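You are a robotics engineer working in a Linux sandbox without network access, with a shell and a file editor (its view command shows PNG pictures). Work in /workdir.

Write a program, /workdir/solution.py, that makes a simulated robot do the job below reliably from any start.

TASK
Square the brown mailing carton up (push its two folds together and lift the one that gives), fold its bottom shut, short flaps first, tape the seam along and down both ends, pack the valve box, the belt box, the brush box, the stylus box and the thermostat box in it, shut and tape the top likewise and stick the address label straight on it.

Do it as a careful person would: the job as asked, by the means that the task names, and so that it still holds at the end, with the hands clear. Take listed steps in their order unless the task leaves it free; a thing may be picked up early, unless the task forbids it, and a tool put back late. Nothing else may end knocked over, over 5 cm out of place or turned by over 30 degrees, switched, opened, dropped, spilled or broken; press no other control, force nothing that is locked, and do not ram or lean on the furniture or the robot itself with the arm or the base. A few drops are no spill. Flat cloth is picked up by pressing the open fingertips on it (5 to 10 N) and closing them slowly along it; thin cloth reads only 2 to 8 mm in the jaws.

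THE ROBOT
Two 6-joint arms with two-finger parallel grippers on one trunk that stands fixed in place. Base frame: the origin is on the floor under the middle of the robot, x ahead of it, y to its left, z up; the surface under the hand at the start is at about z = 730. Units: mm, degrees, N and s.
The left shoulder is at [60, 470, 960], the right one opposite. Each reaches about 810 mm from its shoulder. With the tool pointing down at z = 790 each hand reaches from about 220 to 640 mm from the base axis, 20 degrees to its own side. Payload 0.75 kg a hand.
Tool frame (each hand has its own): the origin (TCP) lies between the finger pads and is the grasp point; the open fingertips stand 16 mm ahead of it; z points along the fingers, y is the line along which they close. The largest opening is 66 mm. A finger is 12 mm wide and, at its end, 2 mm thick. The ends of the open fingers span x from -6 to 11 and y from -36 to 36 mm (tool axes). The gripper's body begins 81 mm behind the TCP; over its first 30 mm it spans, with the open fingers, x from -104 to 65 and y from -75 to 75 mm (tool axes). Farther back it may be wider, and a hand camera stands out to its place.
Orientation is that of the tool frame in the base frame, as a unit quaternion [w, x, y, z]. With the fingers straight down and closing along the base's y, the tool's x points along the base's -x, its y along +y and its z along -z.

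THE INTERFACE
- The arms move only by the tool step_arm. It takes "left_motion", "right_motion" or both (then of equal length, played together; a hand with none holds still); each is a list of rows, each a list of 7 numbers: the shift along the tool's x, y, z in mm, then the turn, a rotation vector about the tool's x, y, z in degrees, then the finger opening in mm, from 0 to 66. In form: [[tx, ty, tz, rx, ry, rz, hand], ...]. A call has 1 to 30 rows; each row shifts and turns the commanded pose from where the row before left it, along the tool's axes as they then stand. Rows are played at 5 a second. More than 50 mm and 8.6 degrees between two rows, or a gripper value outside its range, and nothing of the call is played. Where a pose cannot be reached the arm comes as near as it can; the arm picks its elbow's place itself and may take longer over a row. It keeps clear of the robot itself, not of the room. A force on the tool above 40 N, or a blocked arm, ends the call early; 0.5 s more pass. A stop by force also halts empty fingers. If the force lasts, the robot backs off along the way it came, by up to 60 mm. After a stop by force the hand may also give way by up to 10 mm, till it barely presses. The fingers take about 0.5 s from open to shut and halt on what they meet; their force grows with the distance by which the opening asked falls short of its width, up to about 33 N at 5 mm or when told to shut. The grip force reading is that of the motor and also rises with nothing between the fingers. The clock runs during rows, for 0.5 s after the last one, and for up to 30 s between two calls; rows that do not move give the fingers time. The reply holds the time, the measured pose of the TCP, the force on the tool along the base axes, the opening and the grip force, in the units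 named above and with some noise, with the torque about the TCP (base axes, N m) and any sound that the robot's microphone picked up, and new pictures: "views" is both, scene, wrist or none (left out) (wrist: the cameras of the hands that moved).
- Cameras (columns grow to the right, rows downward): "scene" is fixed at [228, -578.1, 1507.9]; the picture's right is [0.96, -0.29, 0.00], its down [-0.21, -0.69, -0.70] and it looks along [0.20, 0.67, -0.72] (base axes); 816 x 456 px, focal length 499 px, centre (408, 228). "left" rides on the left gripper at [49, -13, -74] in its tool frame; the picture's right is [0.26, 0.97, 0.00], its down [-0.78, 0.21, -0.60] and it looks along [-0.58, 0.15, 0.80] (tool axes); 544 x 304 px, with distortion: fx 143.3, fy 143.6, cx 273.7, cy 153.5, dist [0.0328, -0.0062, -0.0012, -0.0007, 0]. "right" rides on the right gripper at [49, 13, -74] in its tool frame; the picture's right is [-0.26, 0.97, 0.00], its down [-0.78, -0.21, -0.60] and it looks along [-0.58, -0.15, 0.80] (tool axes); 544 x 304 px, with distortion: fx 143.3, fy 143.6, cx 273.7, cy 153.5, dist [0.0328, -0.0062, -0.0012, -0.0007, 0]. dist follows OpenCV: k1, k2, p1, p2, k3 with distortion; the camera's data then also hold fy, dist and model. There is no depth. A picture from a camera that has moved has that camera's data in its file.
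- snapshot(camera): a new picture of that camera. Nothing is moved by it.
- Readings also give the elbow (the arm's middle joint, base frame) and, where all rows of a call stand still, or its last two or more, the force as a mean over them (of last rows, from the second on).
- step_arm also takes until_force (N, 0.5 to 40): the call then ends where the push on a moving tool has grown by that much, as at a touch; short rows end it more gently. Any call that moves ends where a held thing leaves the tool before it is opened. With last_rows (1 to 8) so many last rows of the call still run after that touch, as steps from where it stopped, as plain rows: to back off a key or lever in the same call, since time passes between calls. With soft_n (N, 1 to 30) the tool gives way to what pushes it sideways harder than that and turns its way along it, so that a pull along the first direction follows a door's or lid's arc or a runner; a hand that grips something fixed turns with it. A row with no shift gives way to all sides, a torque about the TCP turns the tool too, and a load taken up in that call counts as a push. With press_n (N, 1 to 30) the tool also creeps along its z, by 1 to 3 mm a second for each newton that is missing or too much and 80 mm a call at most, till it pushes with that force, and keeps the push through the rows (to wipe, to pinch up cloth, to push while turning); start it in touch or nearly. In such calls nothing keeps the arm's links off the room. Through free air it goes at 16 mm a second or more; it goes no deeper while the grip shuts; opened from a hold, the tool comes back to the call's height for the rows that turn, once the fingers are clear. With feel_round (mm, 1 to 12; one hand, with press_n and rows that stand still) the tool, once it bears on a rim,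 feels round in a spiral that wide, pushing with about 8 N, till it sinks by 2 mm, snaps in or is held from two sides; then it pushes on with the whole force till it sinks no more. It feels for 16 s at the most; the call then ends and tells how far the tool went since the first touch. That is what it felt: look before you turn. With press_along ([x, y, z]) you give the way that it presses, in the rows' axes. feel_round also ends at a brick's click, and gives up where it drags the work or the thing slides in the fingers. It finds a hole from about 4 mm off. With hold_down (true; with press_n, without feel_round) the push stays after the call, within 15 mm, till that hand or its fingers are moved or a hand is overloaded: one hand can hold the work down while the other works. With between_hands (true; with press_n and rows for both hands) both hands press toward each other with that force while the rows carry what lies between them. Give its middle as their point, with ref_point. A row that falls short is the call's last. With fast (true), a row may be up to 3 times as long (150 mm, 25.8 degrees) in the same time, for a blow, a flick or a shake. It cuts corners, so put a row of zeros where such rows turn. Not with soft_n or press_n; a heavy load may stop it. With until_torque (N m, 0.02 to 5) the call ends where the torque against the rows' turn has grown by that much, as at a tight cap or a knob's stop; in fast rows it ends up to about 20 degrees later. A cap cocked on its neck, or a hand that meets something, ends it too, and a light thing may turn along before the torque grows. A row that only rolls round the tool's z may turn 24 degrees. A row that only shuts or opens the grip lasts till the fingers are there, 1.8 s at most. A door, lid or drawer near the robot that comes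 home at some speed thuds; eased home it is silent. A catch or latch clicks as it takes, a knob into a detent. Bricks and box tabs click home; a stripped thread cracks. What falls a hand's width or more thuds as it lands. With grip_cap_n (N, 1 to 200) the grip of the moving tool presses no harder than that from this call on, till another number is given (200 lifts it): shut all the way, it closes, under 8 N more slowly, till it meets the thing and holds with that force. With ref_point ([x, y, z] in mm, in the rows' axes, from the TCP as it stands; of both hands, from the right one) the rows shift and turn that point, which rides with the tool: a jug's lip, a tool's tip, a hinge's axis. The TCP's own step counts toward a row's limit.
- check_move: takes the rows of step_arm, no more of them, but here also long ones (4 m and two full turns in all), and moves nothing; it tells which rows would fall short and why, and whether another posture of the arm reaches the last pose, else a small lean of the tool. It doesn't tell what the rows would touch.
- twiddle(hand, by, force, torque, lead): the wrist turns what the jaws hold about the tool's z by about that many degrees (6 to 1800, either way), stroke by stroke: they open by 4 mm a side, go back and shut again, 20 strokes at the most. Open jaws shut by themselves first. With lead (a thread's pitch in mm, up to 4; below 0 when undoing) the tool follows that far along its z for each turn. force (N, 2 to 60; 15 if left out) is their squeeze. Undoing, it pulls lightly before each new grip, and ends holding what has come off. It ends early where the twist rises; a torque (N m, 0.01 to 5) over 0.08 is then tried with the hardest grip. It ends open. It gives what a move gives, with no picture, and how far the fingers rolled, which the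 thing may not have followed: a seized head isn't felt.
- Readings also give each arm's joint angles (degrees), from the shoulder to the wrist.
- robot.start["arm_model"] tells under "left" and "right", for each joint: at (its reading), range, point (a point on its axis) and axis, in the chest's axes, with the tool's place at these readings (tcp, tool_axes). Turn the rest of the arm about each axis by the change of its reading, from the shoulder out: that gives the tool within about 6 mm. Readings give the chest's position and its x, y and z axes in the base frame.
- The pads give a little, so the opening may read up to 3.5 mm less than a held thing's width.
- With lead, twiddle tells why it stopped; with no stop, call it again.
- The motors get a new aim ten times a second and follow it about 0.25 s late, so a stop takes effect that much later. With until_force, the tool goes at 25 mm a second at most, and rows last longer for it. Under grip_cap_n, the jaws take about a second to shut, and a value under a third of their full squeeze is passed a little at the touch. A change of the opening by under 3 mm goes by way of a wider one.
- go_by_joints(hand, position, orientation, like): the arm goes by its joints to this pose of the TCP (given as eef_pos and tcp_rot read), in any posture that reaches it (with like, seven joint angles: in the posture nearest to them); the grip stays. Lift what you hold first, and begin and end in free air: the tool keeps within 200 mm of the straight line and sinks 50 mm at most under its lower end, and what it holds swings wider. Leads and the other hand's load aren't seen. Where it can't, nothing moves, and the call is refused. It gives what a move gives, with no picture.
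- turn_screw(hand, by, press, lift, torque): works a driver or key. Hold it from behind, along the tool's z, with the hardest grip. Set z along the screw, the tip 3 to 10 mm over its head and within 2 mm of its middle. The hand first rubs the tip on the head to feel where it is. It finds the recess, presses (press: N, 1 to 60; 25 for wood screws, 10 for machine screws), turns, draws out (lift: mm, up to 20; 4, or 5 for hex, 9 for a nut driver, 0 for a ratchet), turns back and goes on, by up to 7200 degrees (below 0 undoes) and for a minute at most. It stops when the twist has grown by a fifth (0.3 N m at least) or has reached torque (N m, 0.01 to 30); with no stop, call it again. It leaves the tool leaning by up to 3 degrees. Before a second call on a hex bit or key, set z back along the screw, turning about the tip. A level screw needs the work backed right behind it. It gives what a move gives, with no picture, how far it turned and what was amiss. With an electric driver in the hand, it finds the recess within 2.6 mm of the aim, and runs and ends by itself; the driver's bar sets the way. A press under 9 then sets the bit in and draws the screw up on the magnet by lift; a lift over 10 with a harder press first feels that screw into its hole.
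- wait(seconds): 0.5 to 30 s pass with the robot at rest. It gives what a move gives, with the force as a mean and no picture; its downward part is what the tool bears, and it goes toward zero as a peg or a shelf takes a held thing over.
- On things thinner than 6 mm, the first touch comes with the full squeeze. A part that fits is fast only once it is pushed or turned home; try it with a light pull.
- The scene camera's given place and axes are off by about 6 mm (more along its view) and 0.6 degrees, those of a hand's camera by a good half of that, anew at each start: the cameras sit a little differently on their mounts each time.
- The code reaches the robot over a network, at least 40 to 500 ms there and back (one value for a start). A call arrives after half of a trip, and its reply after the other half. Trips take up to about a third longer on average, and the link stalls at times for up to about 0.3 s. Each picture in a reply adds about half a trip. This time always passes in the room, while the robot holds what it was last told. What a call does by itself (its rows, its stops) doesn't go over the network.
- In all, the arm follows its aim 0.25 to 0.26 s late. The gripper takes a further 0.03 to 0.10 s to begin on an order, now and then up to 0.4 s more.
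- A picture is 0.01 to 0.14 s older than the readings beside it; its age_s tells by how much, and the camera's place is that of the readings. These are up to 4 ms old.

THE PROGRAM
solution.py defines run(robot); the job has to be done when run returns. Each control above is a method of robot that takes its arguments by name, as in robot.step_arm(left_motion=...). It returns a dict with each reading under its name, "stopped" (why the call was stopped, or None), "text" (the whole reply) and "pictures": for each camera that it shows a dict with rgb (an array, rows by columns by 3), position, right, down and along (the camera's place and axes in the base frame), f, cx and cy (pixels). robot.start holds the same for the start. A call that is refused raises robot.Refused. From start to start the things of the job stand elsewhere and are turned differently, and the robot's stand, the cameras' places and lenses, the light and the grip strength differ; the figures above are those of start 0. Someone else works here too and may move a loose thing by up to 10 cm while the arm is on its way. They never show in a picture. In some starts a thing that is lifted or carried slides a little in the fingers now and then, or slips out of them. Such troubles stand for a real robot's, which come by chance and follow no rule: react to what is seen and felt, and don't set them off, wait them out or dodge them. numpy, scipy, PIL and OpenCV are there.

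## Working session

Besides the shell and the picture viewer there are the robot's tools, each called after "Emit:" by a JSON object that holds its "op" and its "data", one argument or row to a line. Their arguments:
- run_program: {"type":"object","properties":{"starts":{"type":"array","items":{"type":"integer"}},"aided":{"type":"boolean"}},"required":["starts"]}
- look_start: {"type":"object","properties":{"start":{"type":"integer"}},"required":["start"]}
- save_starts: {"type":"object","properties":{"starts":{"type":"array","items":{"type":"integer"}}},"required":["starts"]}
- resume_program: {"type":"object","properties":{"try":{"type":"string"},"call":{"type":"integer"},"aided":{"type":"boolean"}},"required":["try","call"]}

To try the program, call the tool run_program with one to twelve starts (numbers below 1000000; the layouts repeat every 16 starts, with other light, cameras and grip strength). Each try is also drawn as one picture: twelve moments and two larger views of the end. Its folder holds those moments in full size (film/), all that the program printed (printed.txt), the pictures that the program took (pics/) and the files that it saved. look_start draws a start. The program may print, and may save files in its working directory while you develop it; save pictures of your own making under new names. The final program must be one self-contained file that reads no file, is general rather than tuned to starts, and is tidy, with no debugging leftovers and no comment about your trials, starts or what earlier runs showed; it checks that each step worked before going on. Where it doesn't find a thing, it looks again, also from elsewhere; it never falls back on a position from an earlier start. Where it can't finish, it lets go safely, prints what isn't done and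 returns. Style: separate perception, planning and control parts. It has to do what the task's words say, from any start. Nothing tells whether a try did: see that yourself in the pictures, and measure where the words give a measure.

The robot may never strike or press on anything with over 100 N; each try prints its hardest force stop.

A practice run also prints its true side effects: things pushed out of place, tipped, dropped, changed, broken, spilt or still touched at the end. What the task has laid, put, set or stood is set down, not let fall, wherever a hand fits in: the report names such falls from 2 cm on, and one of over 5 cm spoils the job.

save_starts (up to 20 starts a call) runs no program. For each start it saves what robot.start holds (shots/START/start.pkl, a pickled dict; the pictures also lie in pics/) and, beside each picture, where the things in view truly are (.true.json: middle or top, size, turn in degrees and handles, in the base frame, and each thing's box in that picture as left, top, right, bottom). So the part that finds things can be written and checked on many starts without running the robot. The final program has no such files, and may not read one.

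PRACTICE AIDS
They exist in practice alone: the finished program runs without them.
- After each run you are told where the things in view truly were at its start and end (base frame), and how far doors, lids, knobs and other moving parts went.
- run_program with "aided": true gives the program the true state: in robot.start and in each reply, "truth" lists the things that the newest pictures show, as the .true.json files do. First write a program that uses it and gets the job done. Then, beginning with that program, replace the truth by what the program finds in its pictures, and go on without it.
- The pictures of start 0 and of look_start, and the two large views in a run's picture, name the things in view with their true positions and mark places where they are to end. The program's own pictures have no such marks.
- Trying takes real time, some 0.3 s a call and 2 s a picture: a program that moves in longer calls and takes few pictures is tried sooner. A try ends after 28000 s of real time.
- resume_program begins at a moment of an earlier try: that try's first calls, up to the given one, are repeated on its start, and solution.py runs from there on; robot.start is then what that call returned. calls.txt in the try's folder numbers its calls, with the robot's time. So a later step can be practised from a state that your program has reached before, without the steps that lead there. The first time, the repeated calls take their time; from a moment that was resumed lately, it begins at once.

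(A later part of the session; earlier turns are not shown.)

View /workdir/runs/077_start71/film.png

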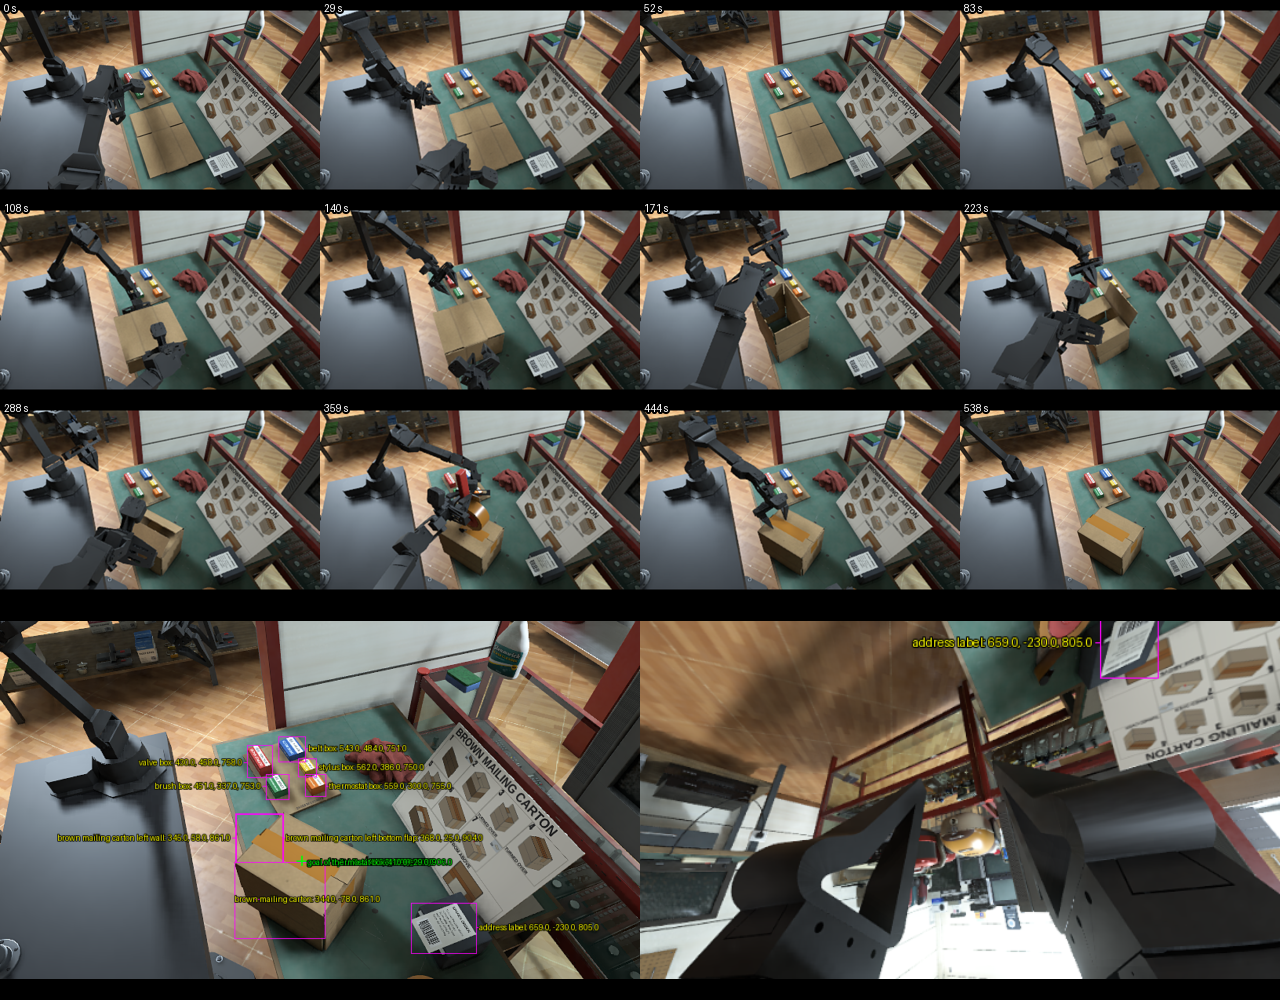

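```bash
cd /workdir; ls runs | tail -30; wc -l solution.py src/*; for d in runs/077_*; do echo == $d; cat $d/printed.txt; done
```

```text
074_start34
074_start35
075_start36
075_start37
075_start38
075_start39
075_start42
075_start43
075_start48
075_start49
076_start50
076_start51
076_start56
076_start57
076_start60
076_start61
076_start62
076_start63
077_start64
077_start65
077_start66
077_start67
077_start68
077_start69
077_start70
077_start71
077_start74
077_start75
077_start76
077_start79
  1943 solution.py
   150 src/a_geometry.py
   239 src/b_control.py
   276 src/c1_vision.py
   183 src/c2_eyes.py
   143 src/d1_layout.py
   653 src/d2_moves.py
   314 src/e_job.py
  3901 total
== runs/077_start64
Trouble with "pack the valve box": it has been moved
The carton is packed, taped and labelled.
== runs/077_start65
Trouble with "tape the bottom": the tape does not cover the seam and its ends
Trouble with "tape the bottom": the tape does not cover the seam and its ends
Trouble with "pack the thermostat box": it has been moved
The carton is packed, taped and labelled.
== runs/077_start66
Trouble with "tape the bottom": the tape does not cover the seam and its ends
The carton is packed, taped and labelled.
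== runs/077_start67
Trouble with "tape the top": the tape does not cover the seam and its ends
Trouble with "tape the top": the tape does not cover the seam and its ends
Trouble with "tape the top": the tape does not cover the seam and its ends
The carton is packed, taped and labelled.
== runs/077_start68
The carton is packed, taped and labelled.
== runs/077_start69
Trouble with "tape the top": it has been moved
The carton is packed, taped and labelled.
== runs/077_start70
Trouble with "pack the stylus box": it has been moved
The carton is packed, taped and labelled.
== runs/077_start71
Trouble with "tape the bottom": the tape does not cover the seam and its ends
Trouble with "tape the bottom": it has been moved
Trouble with "tape the bottom": it has been moved
Trouble with "tape the bottom": it has been moved
Not done: tape the bottom, turn the carton over, spread the long top flaps, pack the valve box, pack the belt box, pack the brush box, pack the stylus box, pack the thermostat box, see the packed carton, fold the short top flaps, fold the long top flaps, tape the top, stick the label on, rub the label down, clear the hands
== runs/077_start74
The carton is packed, taped and labelled.
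== runs/077_start75
Trouble with "turn the carton over": it found no way there; nothing moved
The carton is packed, taped and labelled.
== runs/077_start76
Trouble with "tape the top": the tape does not cover the seam and its ends
Trouble with "tape the top": the tape does not cover the seam and its ends
The carton is packed, taped and labelled.
== runs/077_start79
The carton is packed, taped and labelled.
```

```bash
cd /workdir; cat src/e_job.py; cat src/c2_eyes.py
```

```text
# ======================================================================================
# The job: each step looks, acts and checks; one that fails is begun again from a new look
# ======================================================================================

# Joint angles (left, right) from which the hand cameras see the whole table, spread so that they show the joints' offsets.
SURVEY = [((-12, 11, 129, 89, -40, -38), (53, -3, 123, 52, 31, 21)), ((-11, 15, 105, -28, 72, -33), (61, 16, 99, -17, 64, -82)),
          ((-69, 8, 108, 20, 47, -105), (40, 38, 59, 9, 109, 12)), ((-65, 2, 128, 62, 40, 90), (45, -1, 111, -11, 95, 73)),
          ((-58, 18, 99, 16, 106, 66), (19, 2, 135, -84, -27, 46)), ((-40, 29, 77, -17, 68, 136), (3, 12, 107, 20, 68, 58)),
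          ((-25, 0, 100, 0, 80, 0), (5, 0, 100, 0, 80, 0))]
VIEWPOINTS = [(0, 320, 57), (20, 280, 68), (-15, 360, 50)]      # aside, distance, pitch
END_ON = [(35, 270, 45), (25, 300, 52), (40, 240, 45)]
RAISED = dict(left=0, right=0, near=0, far=0)


class Undone(Trouble):
    """The work of an earlier step has to be done again."""

    def __init__(self, why, step):
        super().__init__(why)
        self.step = step


class Job:
    def __init__(self, robot):
        self.body = Body(robot)
        self.eyes = Eyes(self.body)
        self.room = Room({})
        self.moves = Moves(self.body, self.room, self.eyes.held_gun)
        self.carton, self.form, self.views = None, {}, []
        self.doubts = []        # the places and forms that the carton may have, if a move on it has not been checked
        self.packed = set()
        self.failures = 0       # of the step in hand

    # ---- looking ----

    def survey(self):
        body, views = self.body, []
        for hand in SIDE:
            body.anchor(hand)
        for shift in np.zeros(6), vec(-5, -6, 0, 0, 8, 15):
            for left, right in SURVEY:
                body.swing(0, left=left + shift, right=right + shift)
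                body.wait(0.5)
                views += self.eyes.shoot('left', 'right')
            body.swing(**PARK)
            views += self.eyes.shoot('scene')
            things = self.eyes.calibrate(views)
            if things:
                break
        else:
            raise Trouble('not all things of the job are to be seen')
        for hand in SIDE:
            body.arms[hand].offset = self.eyes.rigs[hand][:6].copy()
            body.anchor(hand)
        self.room.things, self.doubts = things, [(things[FLAT], {})]

    def expect(self, place, form):
        self.carton, self.form = place, form
        shape = carton_shape(form)
        self.room.carton = (place, shape.low, shape.high)

    def intend(self, place=None, **angles):
        """Notes where the next move is to take the carton, and which of its angles it is to change."""
        self.doubts = [(place or self.carton, {**self.form, **angles})] + [(self.carton, self.form)] * (place is not None)

    def see_carton(self, good=lambda form: True, viewpoints=VIEWPOINTS, hands=tuple(HANDS)):
        """Finds the carton, from ever new viewpoints till it is seen to be `good`, and tells whether it is."""
        options, found = self.doubts or [(self.carton, self.form)], False
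        self.expect(*options[0])
        for k, viewpoint in enumerate(viewpoints):
            height = self.room.carton[2][2]
            self.moves.gaze(*viewpoint, **{hand: self.carton.point(60 * HANDS[hand], 0, 0.6 * height) for hand in hands})
            self.views = self.eyes.shoot(*hands)
            seen = self.eyes.likeliest(self.views, options, 60 + 50 * k, 20 + 12 * k)
            if seen:
                (place, angles), form = seen
                self.expect(place, {**form, 'skew': angles['skew']} if angles.get('skew', 90) < 70 else {})
                self.doubts, found = [], True
                if good(angles):
                    return True
        if not found:
            raise Trouble('the carton is not to be seen as it should be')
        return False

    def see(self, hand, shape):
        """Finds a thing anew with one hand's camera, searching ever more widely."""
        guess = self.room.things[shape]
        for k, viewpoint in enumerate(VIEWPOINTS):
            self.moves.gaze(*viewpoint, **{hand: guess.origin})
            place = self.eyes.find(self.eyes.shoot(hand), shape, guess, 120 + 40 * k, 45 + 20 * k)
            if place:
                self.room.things[shape] = place
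                return place
        raise Trouble('it is not to be seen')

    def seek(self, name):
        """Finds a box that may have fallen anywhere on its way to the carton. Gives its shape and size as it lies."""
        things = self.room.things
        for viewpoint, share in product(VIEWPOINTS, (0, 0.5, 1)):
            near = things[BOX_SHAPES[name]].toward(self.carton, share)
            self.moves.gaze(*viewpoint, left=near.origin)
            found = self.eyes.stray_box(self.eyes.shoot('left'), name, near)
            if found:
                (place, size), shape = found, box_shape(name, found[1])
                on_board = distance(place.origin, things[BOARD], BOARD.low - Z * 20, BOARD.high + Z * 20) < 0
                place = Place((*place.origin[:2], TABLE_Z + BOARD.high[2] * on_board), place.yaw)
                things[shape] = things[BOX_SHAPES[name]] = place
                return shape, size
        raise Trouble('it is not to be seen')

    def last_look(self, shape, place, *cameras):
        """Just before a first touch: the thing's place as seen from close by, if it still is about where it was."""
        seen = self.eyes.confirm(self.eyes.shoot(*cameras), shape, place)
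        if seen is None:
            raise Trouble('it has been moved')
        return seen

    @property
    def rim(self):
        return self.carton.shifted(0, 0, self.form['rim'])

    @property
    def upright(self):
        return self.form.get('rim') == FOOT_RIM

    # ---- the steps ----

    def clear_flat(self):
        """Draws the flat carton to where both hands have room at its folds."""
        spot = self.room.choose(SQUARING)
        for slack in 11, 11, 14, 18, 22:
            if self.room.shortfall(SQUARING, self.carton, spot) < slack + 4 * self.failures:
                return
            self.intend(spot)
            self.moves.slide_flat(self.carton, spot, lambda: self.last_look(FLAT, self.carton, *HANDS))
            self.see_carton()
        raise Trouble('the flat carton does not come to a free place')

    def square(self):
        if not self.form:
            self.clear_flat()
        skew = self.form.get('skew', 90)
        if skew > 12:
            flat = self.carton.shifted(78 - 80 * cos_sin(skew)[1], 0, 0) if self.form else self.carton
            self.intend(flat.shifted(-110, 0, 0), skew=0)
            self.doubts.append((flat.shifted(-50, 0, 0), dict(skew=40)))
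            self.moves.square_up(flat, 90 - skew, lambda: self.last_look(FLAT, flat, *HANDS))
            if not self.see_carton(lambda form: form.get('skew', 90) <= 12):
                raise Trouble('the carton has not stayed square')

    def stand(self):
        if 'rim' not in self.form:
            if self.form.get('skew', 90) > 15:
                raise Undone('the carton has fallen flat', self.square)
            goal = self.room.choose(PACKING)
            self.intend(goal, rim=HEAD_RIM, skew=0, **RAISED)
            self.moves.stand_on_head(self.carton, goal)
            if not self.see_carton(lambda form: 'rim' in form):
                raise Trouble('the carton does not stand')

    def bring(self, station):
        """Moves the standing carton to where the next work can be done. A tube with no flap folded is limp and is spared that."""
        goal, limp = self.room.choose(station), not self.upright and self.form['left'] == 0
        for slack in 10, 15, 25:
            if self.room.shortfall(station, self.carton, goal) < slack + 15 * limp:
                return
            self.intend(goal, skew=0)
            self.moves.carry(self.carton, goal, self.upright)
            self.see_carton()
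        raise Trouble('the carton does not come to its place')

    def flare(self):
        self.bring(PACKING)
        folded = self.form['near'] > 0
        angle = 95 if self.upright or folded else 62
        self.intend(near=-0.55 * angle, far=-0.55 * angle)
        self.moves.flare_long_flaps(self.rim, angle, folded)
        if not self.see_carton(lambda form: max(form['near'], form['far']) < 0):
            raise Trouble('a flap has not stayed open')

    def fold_short(self):
        self.bring(PACKING)
        self.intend(left=90, right=90)
        self.moves.fold_short_flaps(self.rim, self.upright)
        self.see_carton()

    def fold_long(self):
        self.bring(PACKING)
        self.intend(near=51, far=51)
        try:
            self.moves.fold_long_flaps(self.rim, self.upright)
        except Trouble as trouble:
            raise Undone(trouble, self.flare if self.failures % 2 else self.fold_long)
        self.see_carton()

    def tape(self):
        self.bring(TAPING)
        self.intend()
        self.moves.hold_shut(self.rim)
        self.moves.mark('held')
        self.check_shut()
        gun = self.see('right', GUN)
        self.moves.take_gun(gun, lambda: self.last_look(GUN, gun, 'right'))
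        self.moves.tape(self.rim)
        self.moves.park('left')
        self.moves.put_gun_back()
        self.intend(near=90, far=90)
        wanted = 0.93 if self.failures < 3 else 0.7
        if not self.see_carton(lambda form: self.eyes.taped(self.views, self.rim) > wanted, END_ON):
            self.form.update(near=51, far=51)
            raise Trouble('the tape does not cover the seam and its ends')

    def check_shut(self):
        """With the left hand on the long flaps: both have to lie flat. One that stands up has shoved the carton aside."""
        for viewpoint in VIEWPOINTS:
            self.moves.gaze(*viewpoint, right=self.rim.point(60, 0, -40))
            seen = self.eyes.carton(self.eyes.shoot('right'), {**self.form, 'near': 90, 'far': 90}, self.carton, 20, 10)
            if seen and min(seen[1]['near'], seen[1]['far']) > 45 and seen[0].gap(self.carton) < 18:
                return self.expect(Place((self.carton.origin + seen[0].origin) / 2, self.carton.yaw), self.form)
        raise Undone('a long flap does not lie flat', self.fold_long)

    def turn_over(self):
        if not self.upright:
            goal = self.room.choose(PACKING)
            self.intend(goal, rim=FOOT_RIM, skew=0, **RAISED)
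            self.moves.turn_over(self.carton, goal)
            if not self.see_carton(lambda form: form['rim'] == FOOT_RIM):
                raise Trouble('the carton is still upside down')

    def pack(self, name):
        if name in self.packed:
            return
        self.bring(PACKING)
        shape, size = self.seek(name) if self.moves.box_lost or self.failures > 1 else (BOX_SHAPES[name], BOXES[name])
        if (np.abs(self.carton.local(self.room.things[shape].origin))[:2] > (105, 75)).any():
            self.moves.pick(name, self.see('left', shape), size, lambda place: self.last_look(shape, place, 'left'))
            self.moves.stow(name, size, self.carton)
        self.moves.box_lost = False
        del self.room.things[BOX_SHAPES[name]]
        self.packed.add(name)

    def label(self):
        def spot(hanging):
            self.see_carton(hands=['left'])
            self.moves.label_held = self.eyes.shows(self.views, LABEL.paint, hanging)
            if not self.moves.label_held:
                raise Trouble('the label is not in the fingers')
            return self.rim.shifted(*LABEL_SPOT)

        if not self.moves.label_held:
            if self.failures and self.see_label():
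                return
            self.bring(PACKING)
            label = self.see('right', LABEL)
            self.moves.take_label(label, lambda: self.last_look(LABEL, label, 'right'))
        self.moves.lay_label(self.rim.shifted(*LABEL_SPOT), spot)

    def see_label(self):
        """The label's place on the carton, or None."""
        def find():
            return self.eyes.find(self.views, LABEL, self.rim.shifted(*LABEL_SPOT), 60, 40)

        return find() if self.see_carton(lambda form: find()) else None

    def rub(self):
        label = self.see_label()
        if label is None:
            raise Undone('the label is not on the carton', self.label)
        self.moves.rub_label(label)
        label = self.see_label()
        if label is None or abs(wrap(label.yaw - self.carton.yaw, 180)) > 6:
            raise Trouble('the label does not lie straight')

    def steps(self):
        def shutting(side):
            return [(f'fold the short {side} flaps', self.fold_short), (f'fold the long {side} flaps', self.fold_long),
                    (f'tape the {side}', self.tape)]

        return [('find the things', self.survey), ('square the carton up', self.square),
                ('stand it on its top flaps', self.stand), ('spread the long bottom flaps', self.flare), *shutting('bottom'),
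                ('turn the carton over', self.turn_over), ('spread the long top flaps', self.flare),
                *((f'pack the {name} box', partial(self.pack, name)) for name in BOXES),
                ('see the packed carton', self.see_carton), *shutting('top'), ('stick the label on', self.label),
                ('rub the label down', self.rub), ('clear the hands', self.moves.park)]

    # ---- running the steps ----

    def run(self, at=0):
        """Goes through the steps, and gives the names of those that are left undone."""
        steps = self.steps()
        tries = [0] * len(steps)
        while at < len(steps):
            (name, step), self.failures = steps[at], tries[at]
            self.moves.begin(at, name)
            try:
                if self.doubts:
                    self.see_carton()
                step()
                at += 1
            except (Trouble, self.body.robot.Refused) as trouble:
                print(f'Trouble with "{name}": {trouble}')
                self.moves.let_go()
                tries[at] += 1
                if tries[at] == 4:
                    self.moves.give_up()
                    break
                if isinstance(trouble, Undone):
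                    at = max(k for k in range(at + 1) if steps[k][1] == trouble.step)
        return [name for name, _ in steps[at:]]


def run(robot):
    undone = Job(robot).run()
    print('Not done: ' + ', '.join(undone) if undone else 'The carton is packed, taped and labelled.')
# ======================================================================================
# Perception, part 2: the things of the job. Their frames lie on the table unless told otherwise
# ======================================================================================

BOXES = {'valve': (104, 38, 38), 'belt': (84, 55, 24), 'brush': (66, 42, 28), 'stylus': (50, 36, 22), 'thermostat': (46, 46, 32)}
BOX_PAINTS = {'valve': 'red', 'belt': 'blue', 'brush': 'green', 'stylus': 'yellow', 'thermostat': 'orange'}


def box_shape(name, size):
    return Shape(BOX_PAINTS[name] + ' white', [block((-0.5, 0.5), (-0.5, 0.5), (0, 1)) * size], step=5)


BOX_SHAPES = {name: box_shape(name, size) for name, size in BOXES.items()}
TABLE = Shape('table', [block((0, 700), (-1170, 0), (-0.2, 0))], step=16)
BOARD = Shape('card', [block((-100, 100), (-150, 150), (0, 9))])
LABEL = Shape('white', [block((-57, 57), (-38, 38), (0, 0.3))], step=6)
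GUN = Shape('red orange', [drum(38, 11, 52, (4, 54)), block((-155, -25), (-28.5, -6.5), (14, 44))], step=6)
FLAT = Shape('card', [wedge((-50, 50), (-189.5, 0, 7), (190.5, 7, 12.5)), block((-186, 27), (-131, 131), (0, 3)),
                      wedge((-128, 128), (-187, 4.5, 7.5), (-33, 9.5, 12.5)), block((-27, 187), (-131.5, 131.5), (9.5, 12.5)),
                      wedge((-128, 128), (33, 1, 4), (187, 6, 9))])

# The erected carton: u runs along its length from its left end to its right one. The rims are the long flaps' hinges.
HEAD_RIM, FOOT_RIM = 182.0, 103.0
CARTON_PAINT = 'card orange'
SPREADS = {'skew': 20, 'near': 90, 'far': 90}


def lying(skew):
    """The opened carton on its front wall, with the end walls leaning to the right by this angle."""
    c, s = cos_sin(skew)
    walls = (-80 * s, 0), (80 * s, 3 + 163 * c)
    return [np.vstack([block((shift - 112, shift + 112), (-130, 130), [z]) for shift, z in walls])]


def standing(rim, skew, left, right, near, far):
    """The carton on its top flaps or on its bottom. The upper flaps are at 0 degrees when upright and at 90 when shut."""
    c, s = cos_sin(skew)
    along, across = 113 * X, 83 * vec(s, c, 0)
    solids = [np.array([a * along + b * across + z * Z for a in (-1, 1) for b in (-1, 1) for z in (0, rim)])]
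    for angle, middle, hinge in (left, -along, across), (right, along, across), (near, -across, along), (far, across, along):
        inward = unit(cross(Z, hinge)) * -np.sign(cross(Z, hinge) @ middle)
        c, s = cos_sin(angle)
        solids.append(np.array([middle + rim * Z + a * hinge + b * (c * Z + s * inward) + t * (c * inward - s * Z)
                                for a in (-0.97, 0.97) for b in (0, 79) for t in (0, 3)]))
    return solids


def carton_solids(**form):
    return standing(**form) if 'rim' in form else lying(**form)


def carton_shape(form):
    """The carton's shape for its form: no entry when flat, only the skew when opened, and all angles when it stands."""
    return Shape(CARTON_PAINT, carton_solids(**form)) if form else FLAT


class Eyes:
    """Takes pictures, calibrates the arms and cameras on them, and finds things in them."""

    def __init__(self, body):
        self.body, self.table = body, None
        self.rigs = {camera: np.zeros(len(spread)) for camera, spread in RIG_SPREAD.items()}
        self.casts = {camera: np.zeros(2) for camera in RIG_SPREAD}

    def shoot(self, *cameras):
        views = [View(camera, self.body.robot.snapshot(camera=camera)['pictures'][camera], self.body.reply) for camera in cameras]
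        return self.correct(views)

    def correct(self, views):
        for view in views:
            view.cast, view.table = self.casts[view.camera], self.table
            view.adjust(self.rigs[view.camera])
        return views

    @staticmethod
    def match(views, shape, guess, reach=110, turn=35):
        """The best place for the shape near the guess, the share of its outline that fits there, and how many points do."""
        size = max(np.linalg.norm(hull.points[:, :2], axis=1).max() for hull in shape.solids)
        step, results = np.clip(size / 7, 7, 15), []
        for widely in False, True:
            start = search(views, shape, guess, reach, turn, step) if widely else guess
            things = {shape: search(views, shape, start, step, min(turn, np.degrees(3 * step / size)), step / 3)}
            fit(views, things, (6, 4, 3, 2))
            results.append((things[shape], *agreement(views, shape, things[shape])))
            if results[-1][1] > 0.75 and results[-1][2] > 25:
                break
        return max(results, key=lambda result: result[1] * result[2])

    def find(self, views, shape, guess, reach=110, turn=35, share=0.5):
        place, fitting, count = self.match(views, shape, guess, reach, turn)
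        return place if fitting >= share and count >= 14 else None

    def stray_box(self, views, name, near):
        """The place and the size, as it lies, of a box that may be anywhere near a place and on any face; or None."""
        a, b, c = BOXES[name]
        near = search(views, Shape(BOX_PAINTS[name], [BOX_SHAPES[name].solids[0].points]), near, 180, 90, 10)
        sizes = sorted({(a, b, c), (a, c, b), (b, c, a)})
        options = [(*self.match(views, box_shape(name, size), near, 25, 90), size) for size in sizes]
        place, fitting, count, size = max(options, key=lambda o: o[1] * (o[2] >= 14) + 0.1 * (o[3] == BOXES[name]))
        body = place.origin + block(*(np.linspace(-s / 2, s / 2, 9) for s in size[:2]), np.linspace(0, size[2], 3)) @ place.R.T
        coloured = max((sample(view.paint(BOX_PAINTS[name]), view.project(body)) > 0).mean() for view in views)
        return (place, size) if fitting >= 0.5 and count >= 14 and coloured > 0.15 else None

    def carton(self, views, form, guess, reach, turn):
        """The carton's place and angles, given those to be expected, and how well they fit; None if it is not seen so."""
        place = self.match(views, carton_shape(form), guess, reach, turn)[0]
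        if form:
            place, form = moulded(views, CARTON_PAINT, carton_solids, place, form, {k: SPREADS[k] for k in SPREADS if k in form})
        shape = carton_shape(form)
        things = {shape: place}
        fit(views, things, (3, 2))
        fitting, count = agreement(views, shape, things[shape])
        return (things[shape], form, fitting) if fitting >= 0.55 and count >= 40 else None

    def likeliest(self, views, options, reach, turn):
        """Of several (place, form) that the carton may have, the best fitting: its place and angles as seen, and the form."""
        found = []
        for guess, form in options:
            seen = self.carton(views, form, guess, reach, turn)
            if seen:
                found.append((seen[2] + 0.08 * (form is options[0][1]), seen[:2], form))
                if seen[2] > 0.72:
                    break
        return max(found, key=lambda f: f[0])[1:] if found else None

    def confirm(self, views, shape, place):
        """The place refined on these pictures, or None if they show that the thing is not about there."""
        seen, fitting, count = self.match(views, shape, place, 12, 6)
        return seen if fitting >= 0.3 and seen.gap(place, min(shape.high[0], 120)) < 14 else None

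    @staticmethod
    def shows(views, paint, points):
        """Whether these points, as far as they are in view, have this colour."""
        return sum(sample(view.paint(paint), view.project(points)).sum() for view in views) >= 0

    @staticmethod
    def taped(views, rim):
        """The least share, of the seam and of 35 mm down each end, that is seen to have the tape's deeper colour."""
        path = np.array([s for s in range(-148, 149, 4) if abs(abs(s) - 113.5) > 7], float)
        on_top = np.abs(path) < 113.5
        points = rim.origin + np.stack([path.clip(-113.5, 113.5), 0 * path, np.minimum(115 - np.abs(path), 1.5)], 1) @ rim.R.T
        normals = np.where(on_top[:, None], Z, np.sign(path)[:, None] * rim.R[:, 0])
        seen, taped = np.zeros((2, len(path)), bool)
        for view in views:
            pixels, sight = view.project(points + np.multiply.outer([-50, 0, 50], rim.R[:, 1])[:, None]), view.pose[0] - points
            clear = (sample(view.clear, pixels[1]) > 0.99) & ((sight * normals).sum(1) > 0.2 * np.linalg.norm(sight, axis=1))
            near, middle, far = np.linalg.norm(sample(view.chroma().astype(np.float32), pixels), axis=2)
            seen |= clear
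            taped |= clear & (middle > np.maximum(near, far) + 0.1)
        return min(taped[part].sum() / max(seen[part].sum(), 3) for part in (on_top, path < -113.5, path > 113.5))

    def held_gun(self, tcp, axes, grip):
        """How far the held gun's roll lies off its place, along the gun's nominal `axes`, with its point `grip` at the TCP.
        None if the right hand's camera does not show the roll."""
        view, = self.shoot('right')
        shifts, score = block(range(-15, 45), [0], range(-26, 20)), 0
        for radius, paint, sign in (32.5, 'red', 1), (36.5, 'tape', 1), (50, 'tape', 1), (54, 'tape', -1):
            arc = np.array([vec(38, 11, 54) + radius * heading(angle) for angle in range(90, 271, 5)]) - grip
            score += sign * sample(view.paint(paint), view.project(tcp + (arc + shifts[:, None]) @ axes.T)).sum(1)
        return shifts[score.argmax()] if score.max() > 18 else None

    def calibrate(self, views):
        """Works out the joint offsets and camera mounts together with the places of all things. None if one is missing."""
        self.casts = {camera: colour_cast([view for view in views if view.camera == camera]) for camera in self.rigs}
        self.correct(views)
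        left, right = ([view for view in views if view.camera == hand] for hand in SIDE)
        things = {FLAT: search(views, FLAT, Place((400, -40, TABLE_Z), -92), 160, 45, 22),
                  TABLE: search(views, TABLE, Place((240, 567, TABLE_Z), 0), 130, 0, 20)}
        fit(views, things, (20, 16, 12, 8, 6, 4), self.rigs)
        self.correct(views)
        table = things[TABLE]
        things[LABEL] = self.find(right, LABEL, table.shifted(340, -840, 75), 130, 45, 0.4)
        things[GUN] = self.find(right, GUN, table.shifted(220, -990, 0), 140, 60, 0.4)
        for shape in BOX_SHAPES.values():
            things[shape] = self.find(left, shape, table.shifted(210, -200, 9), 190, 90, 0.4)
        if None in things.values():
            return None
        middle = np.mean([things[shape].point(0, 0, -9) for shape in BOX_SHAPES.values()], axis=0)
        things[BOARD] = self.match(views, BOARD, Place(middle, things[BOX_SHAPES['valve']].yaw + 90), 25, 10)[0]
        fit(views, things, (5, 3, 2, 2), self.rigs)
        self.table = things[TABLE]
        self.correct(views)
        return things if min(agreement(side, FLAT, things[FLAT])[0] for side in (left, right)) > 0.5 else None
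```

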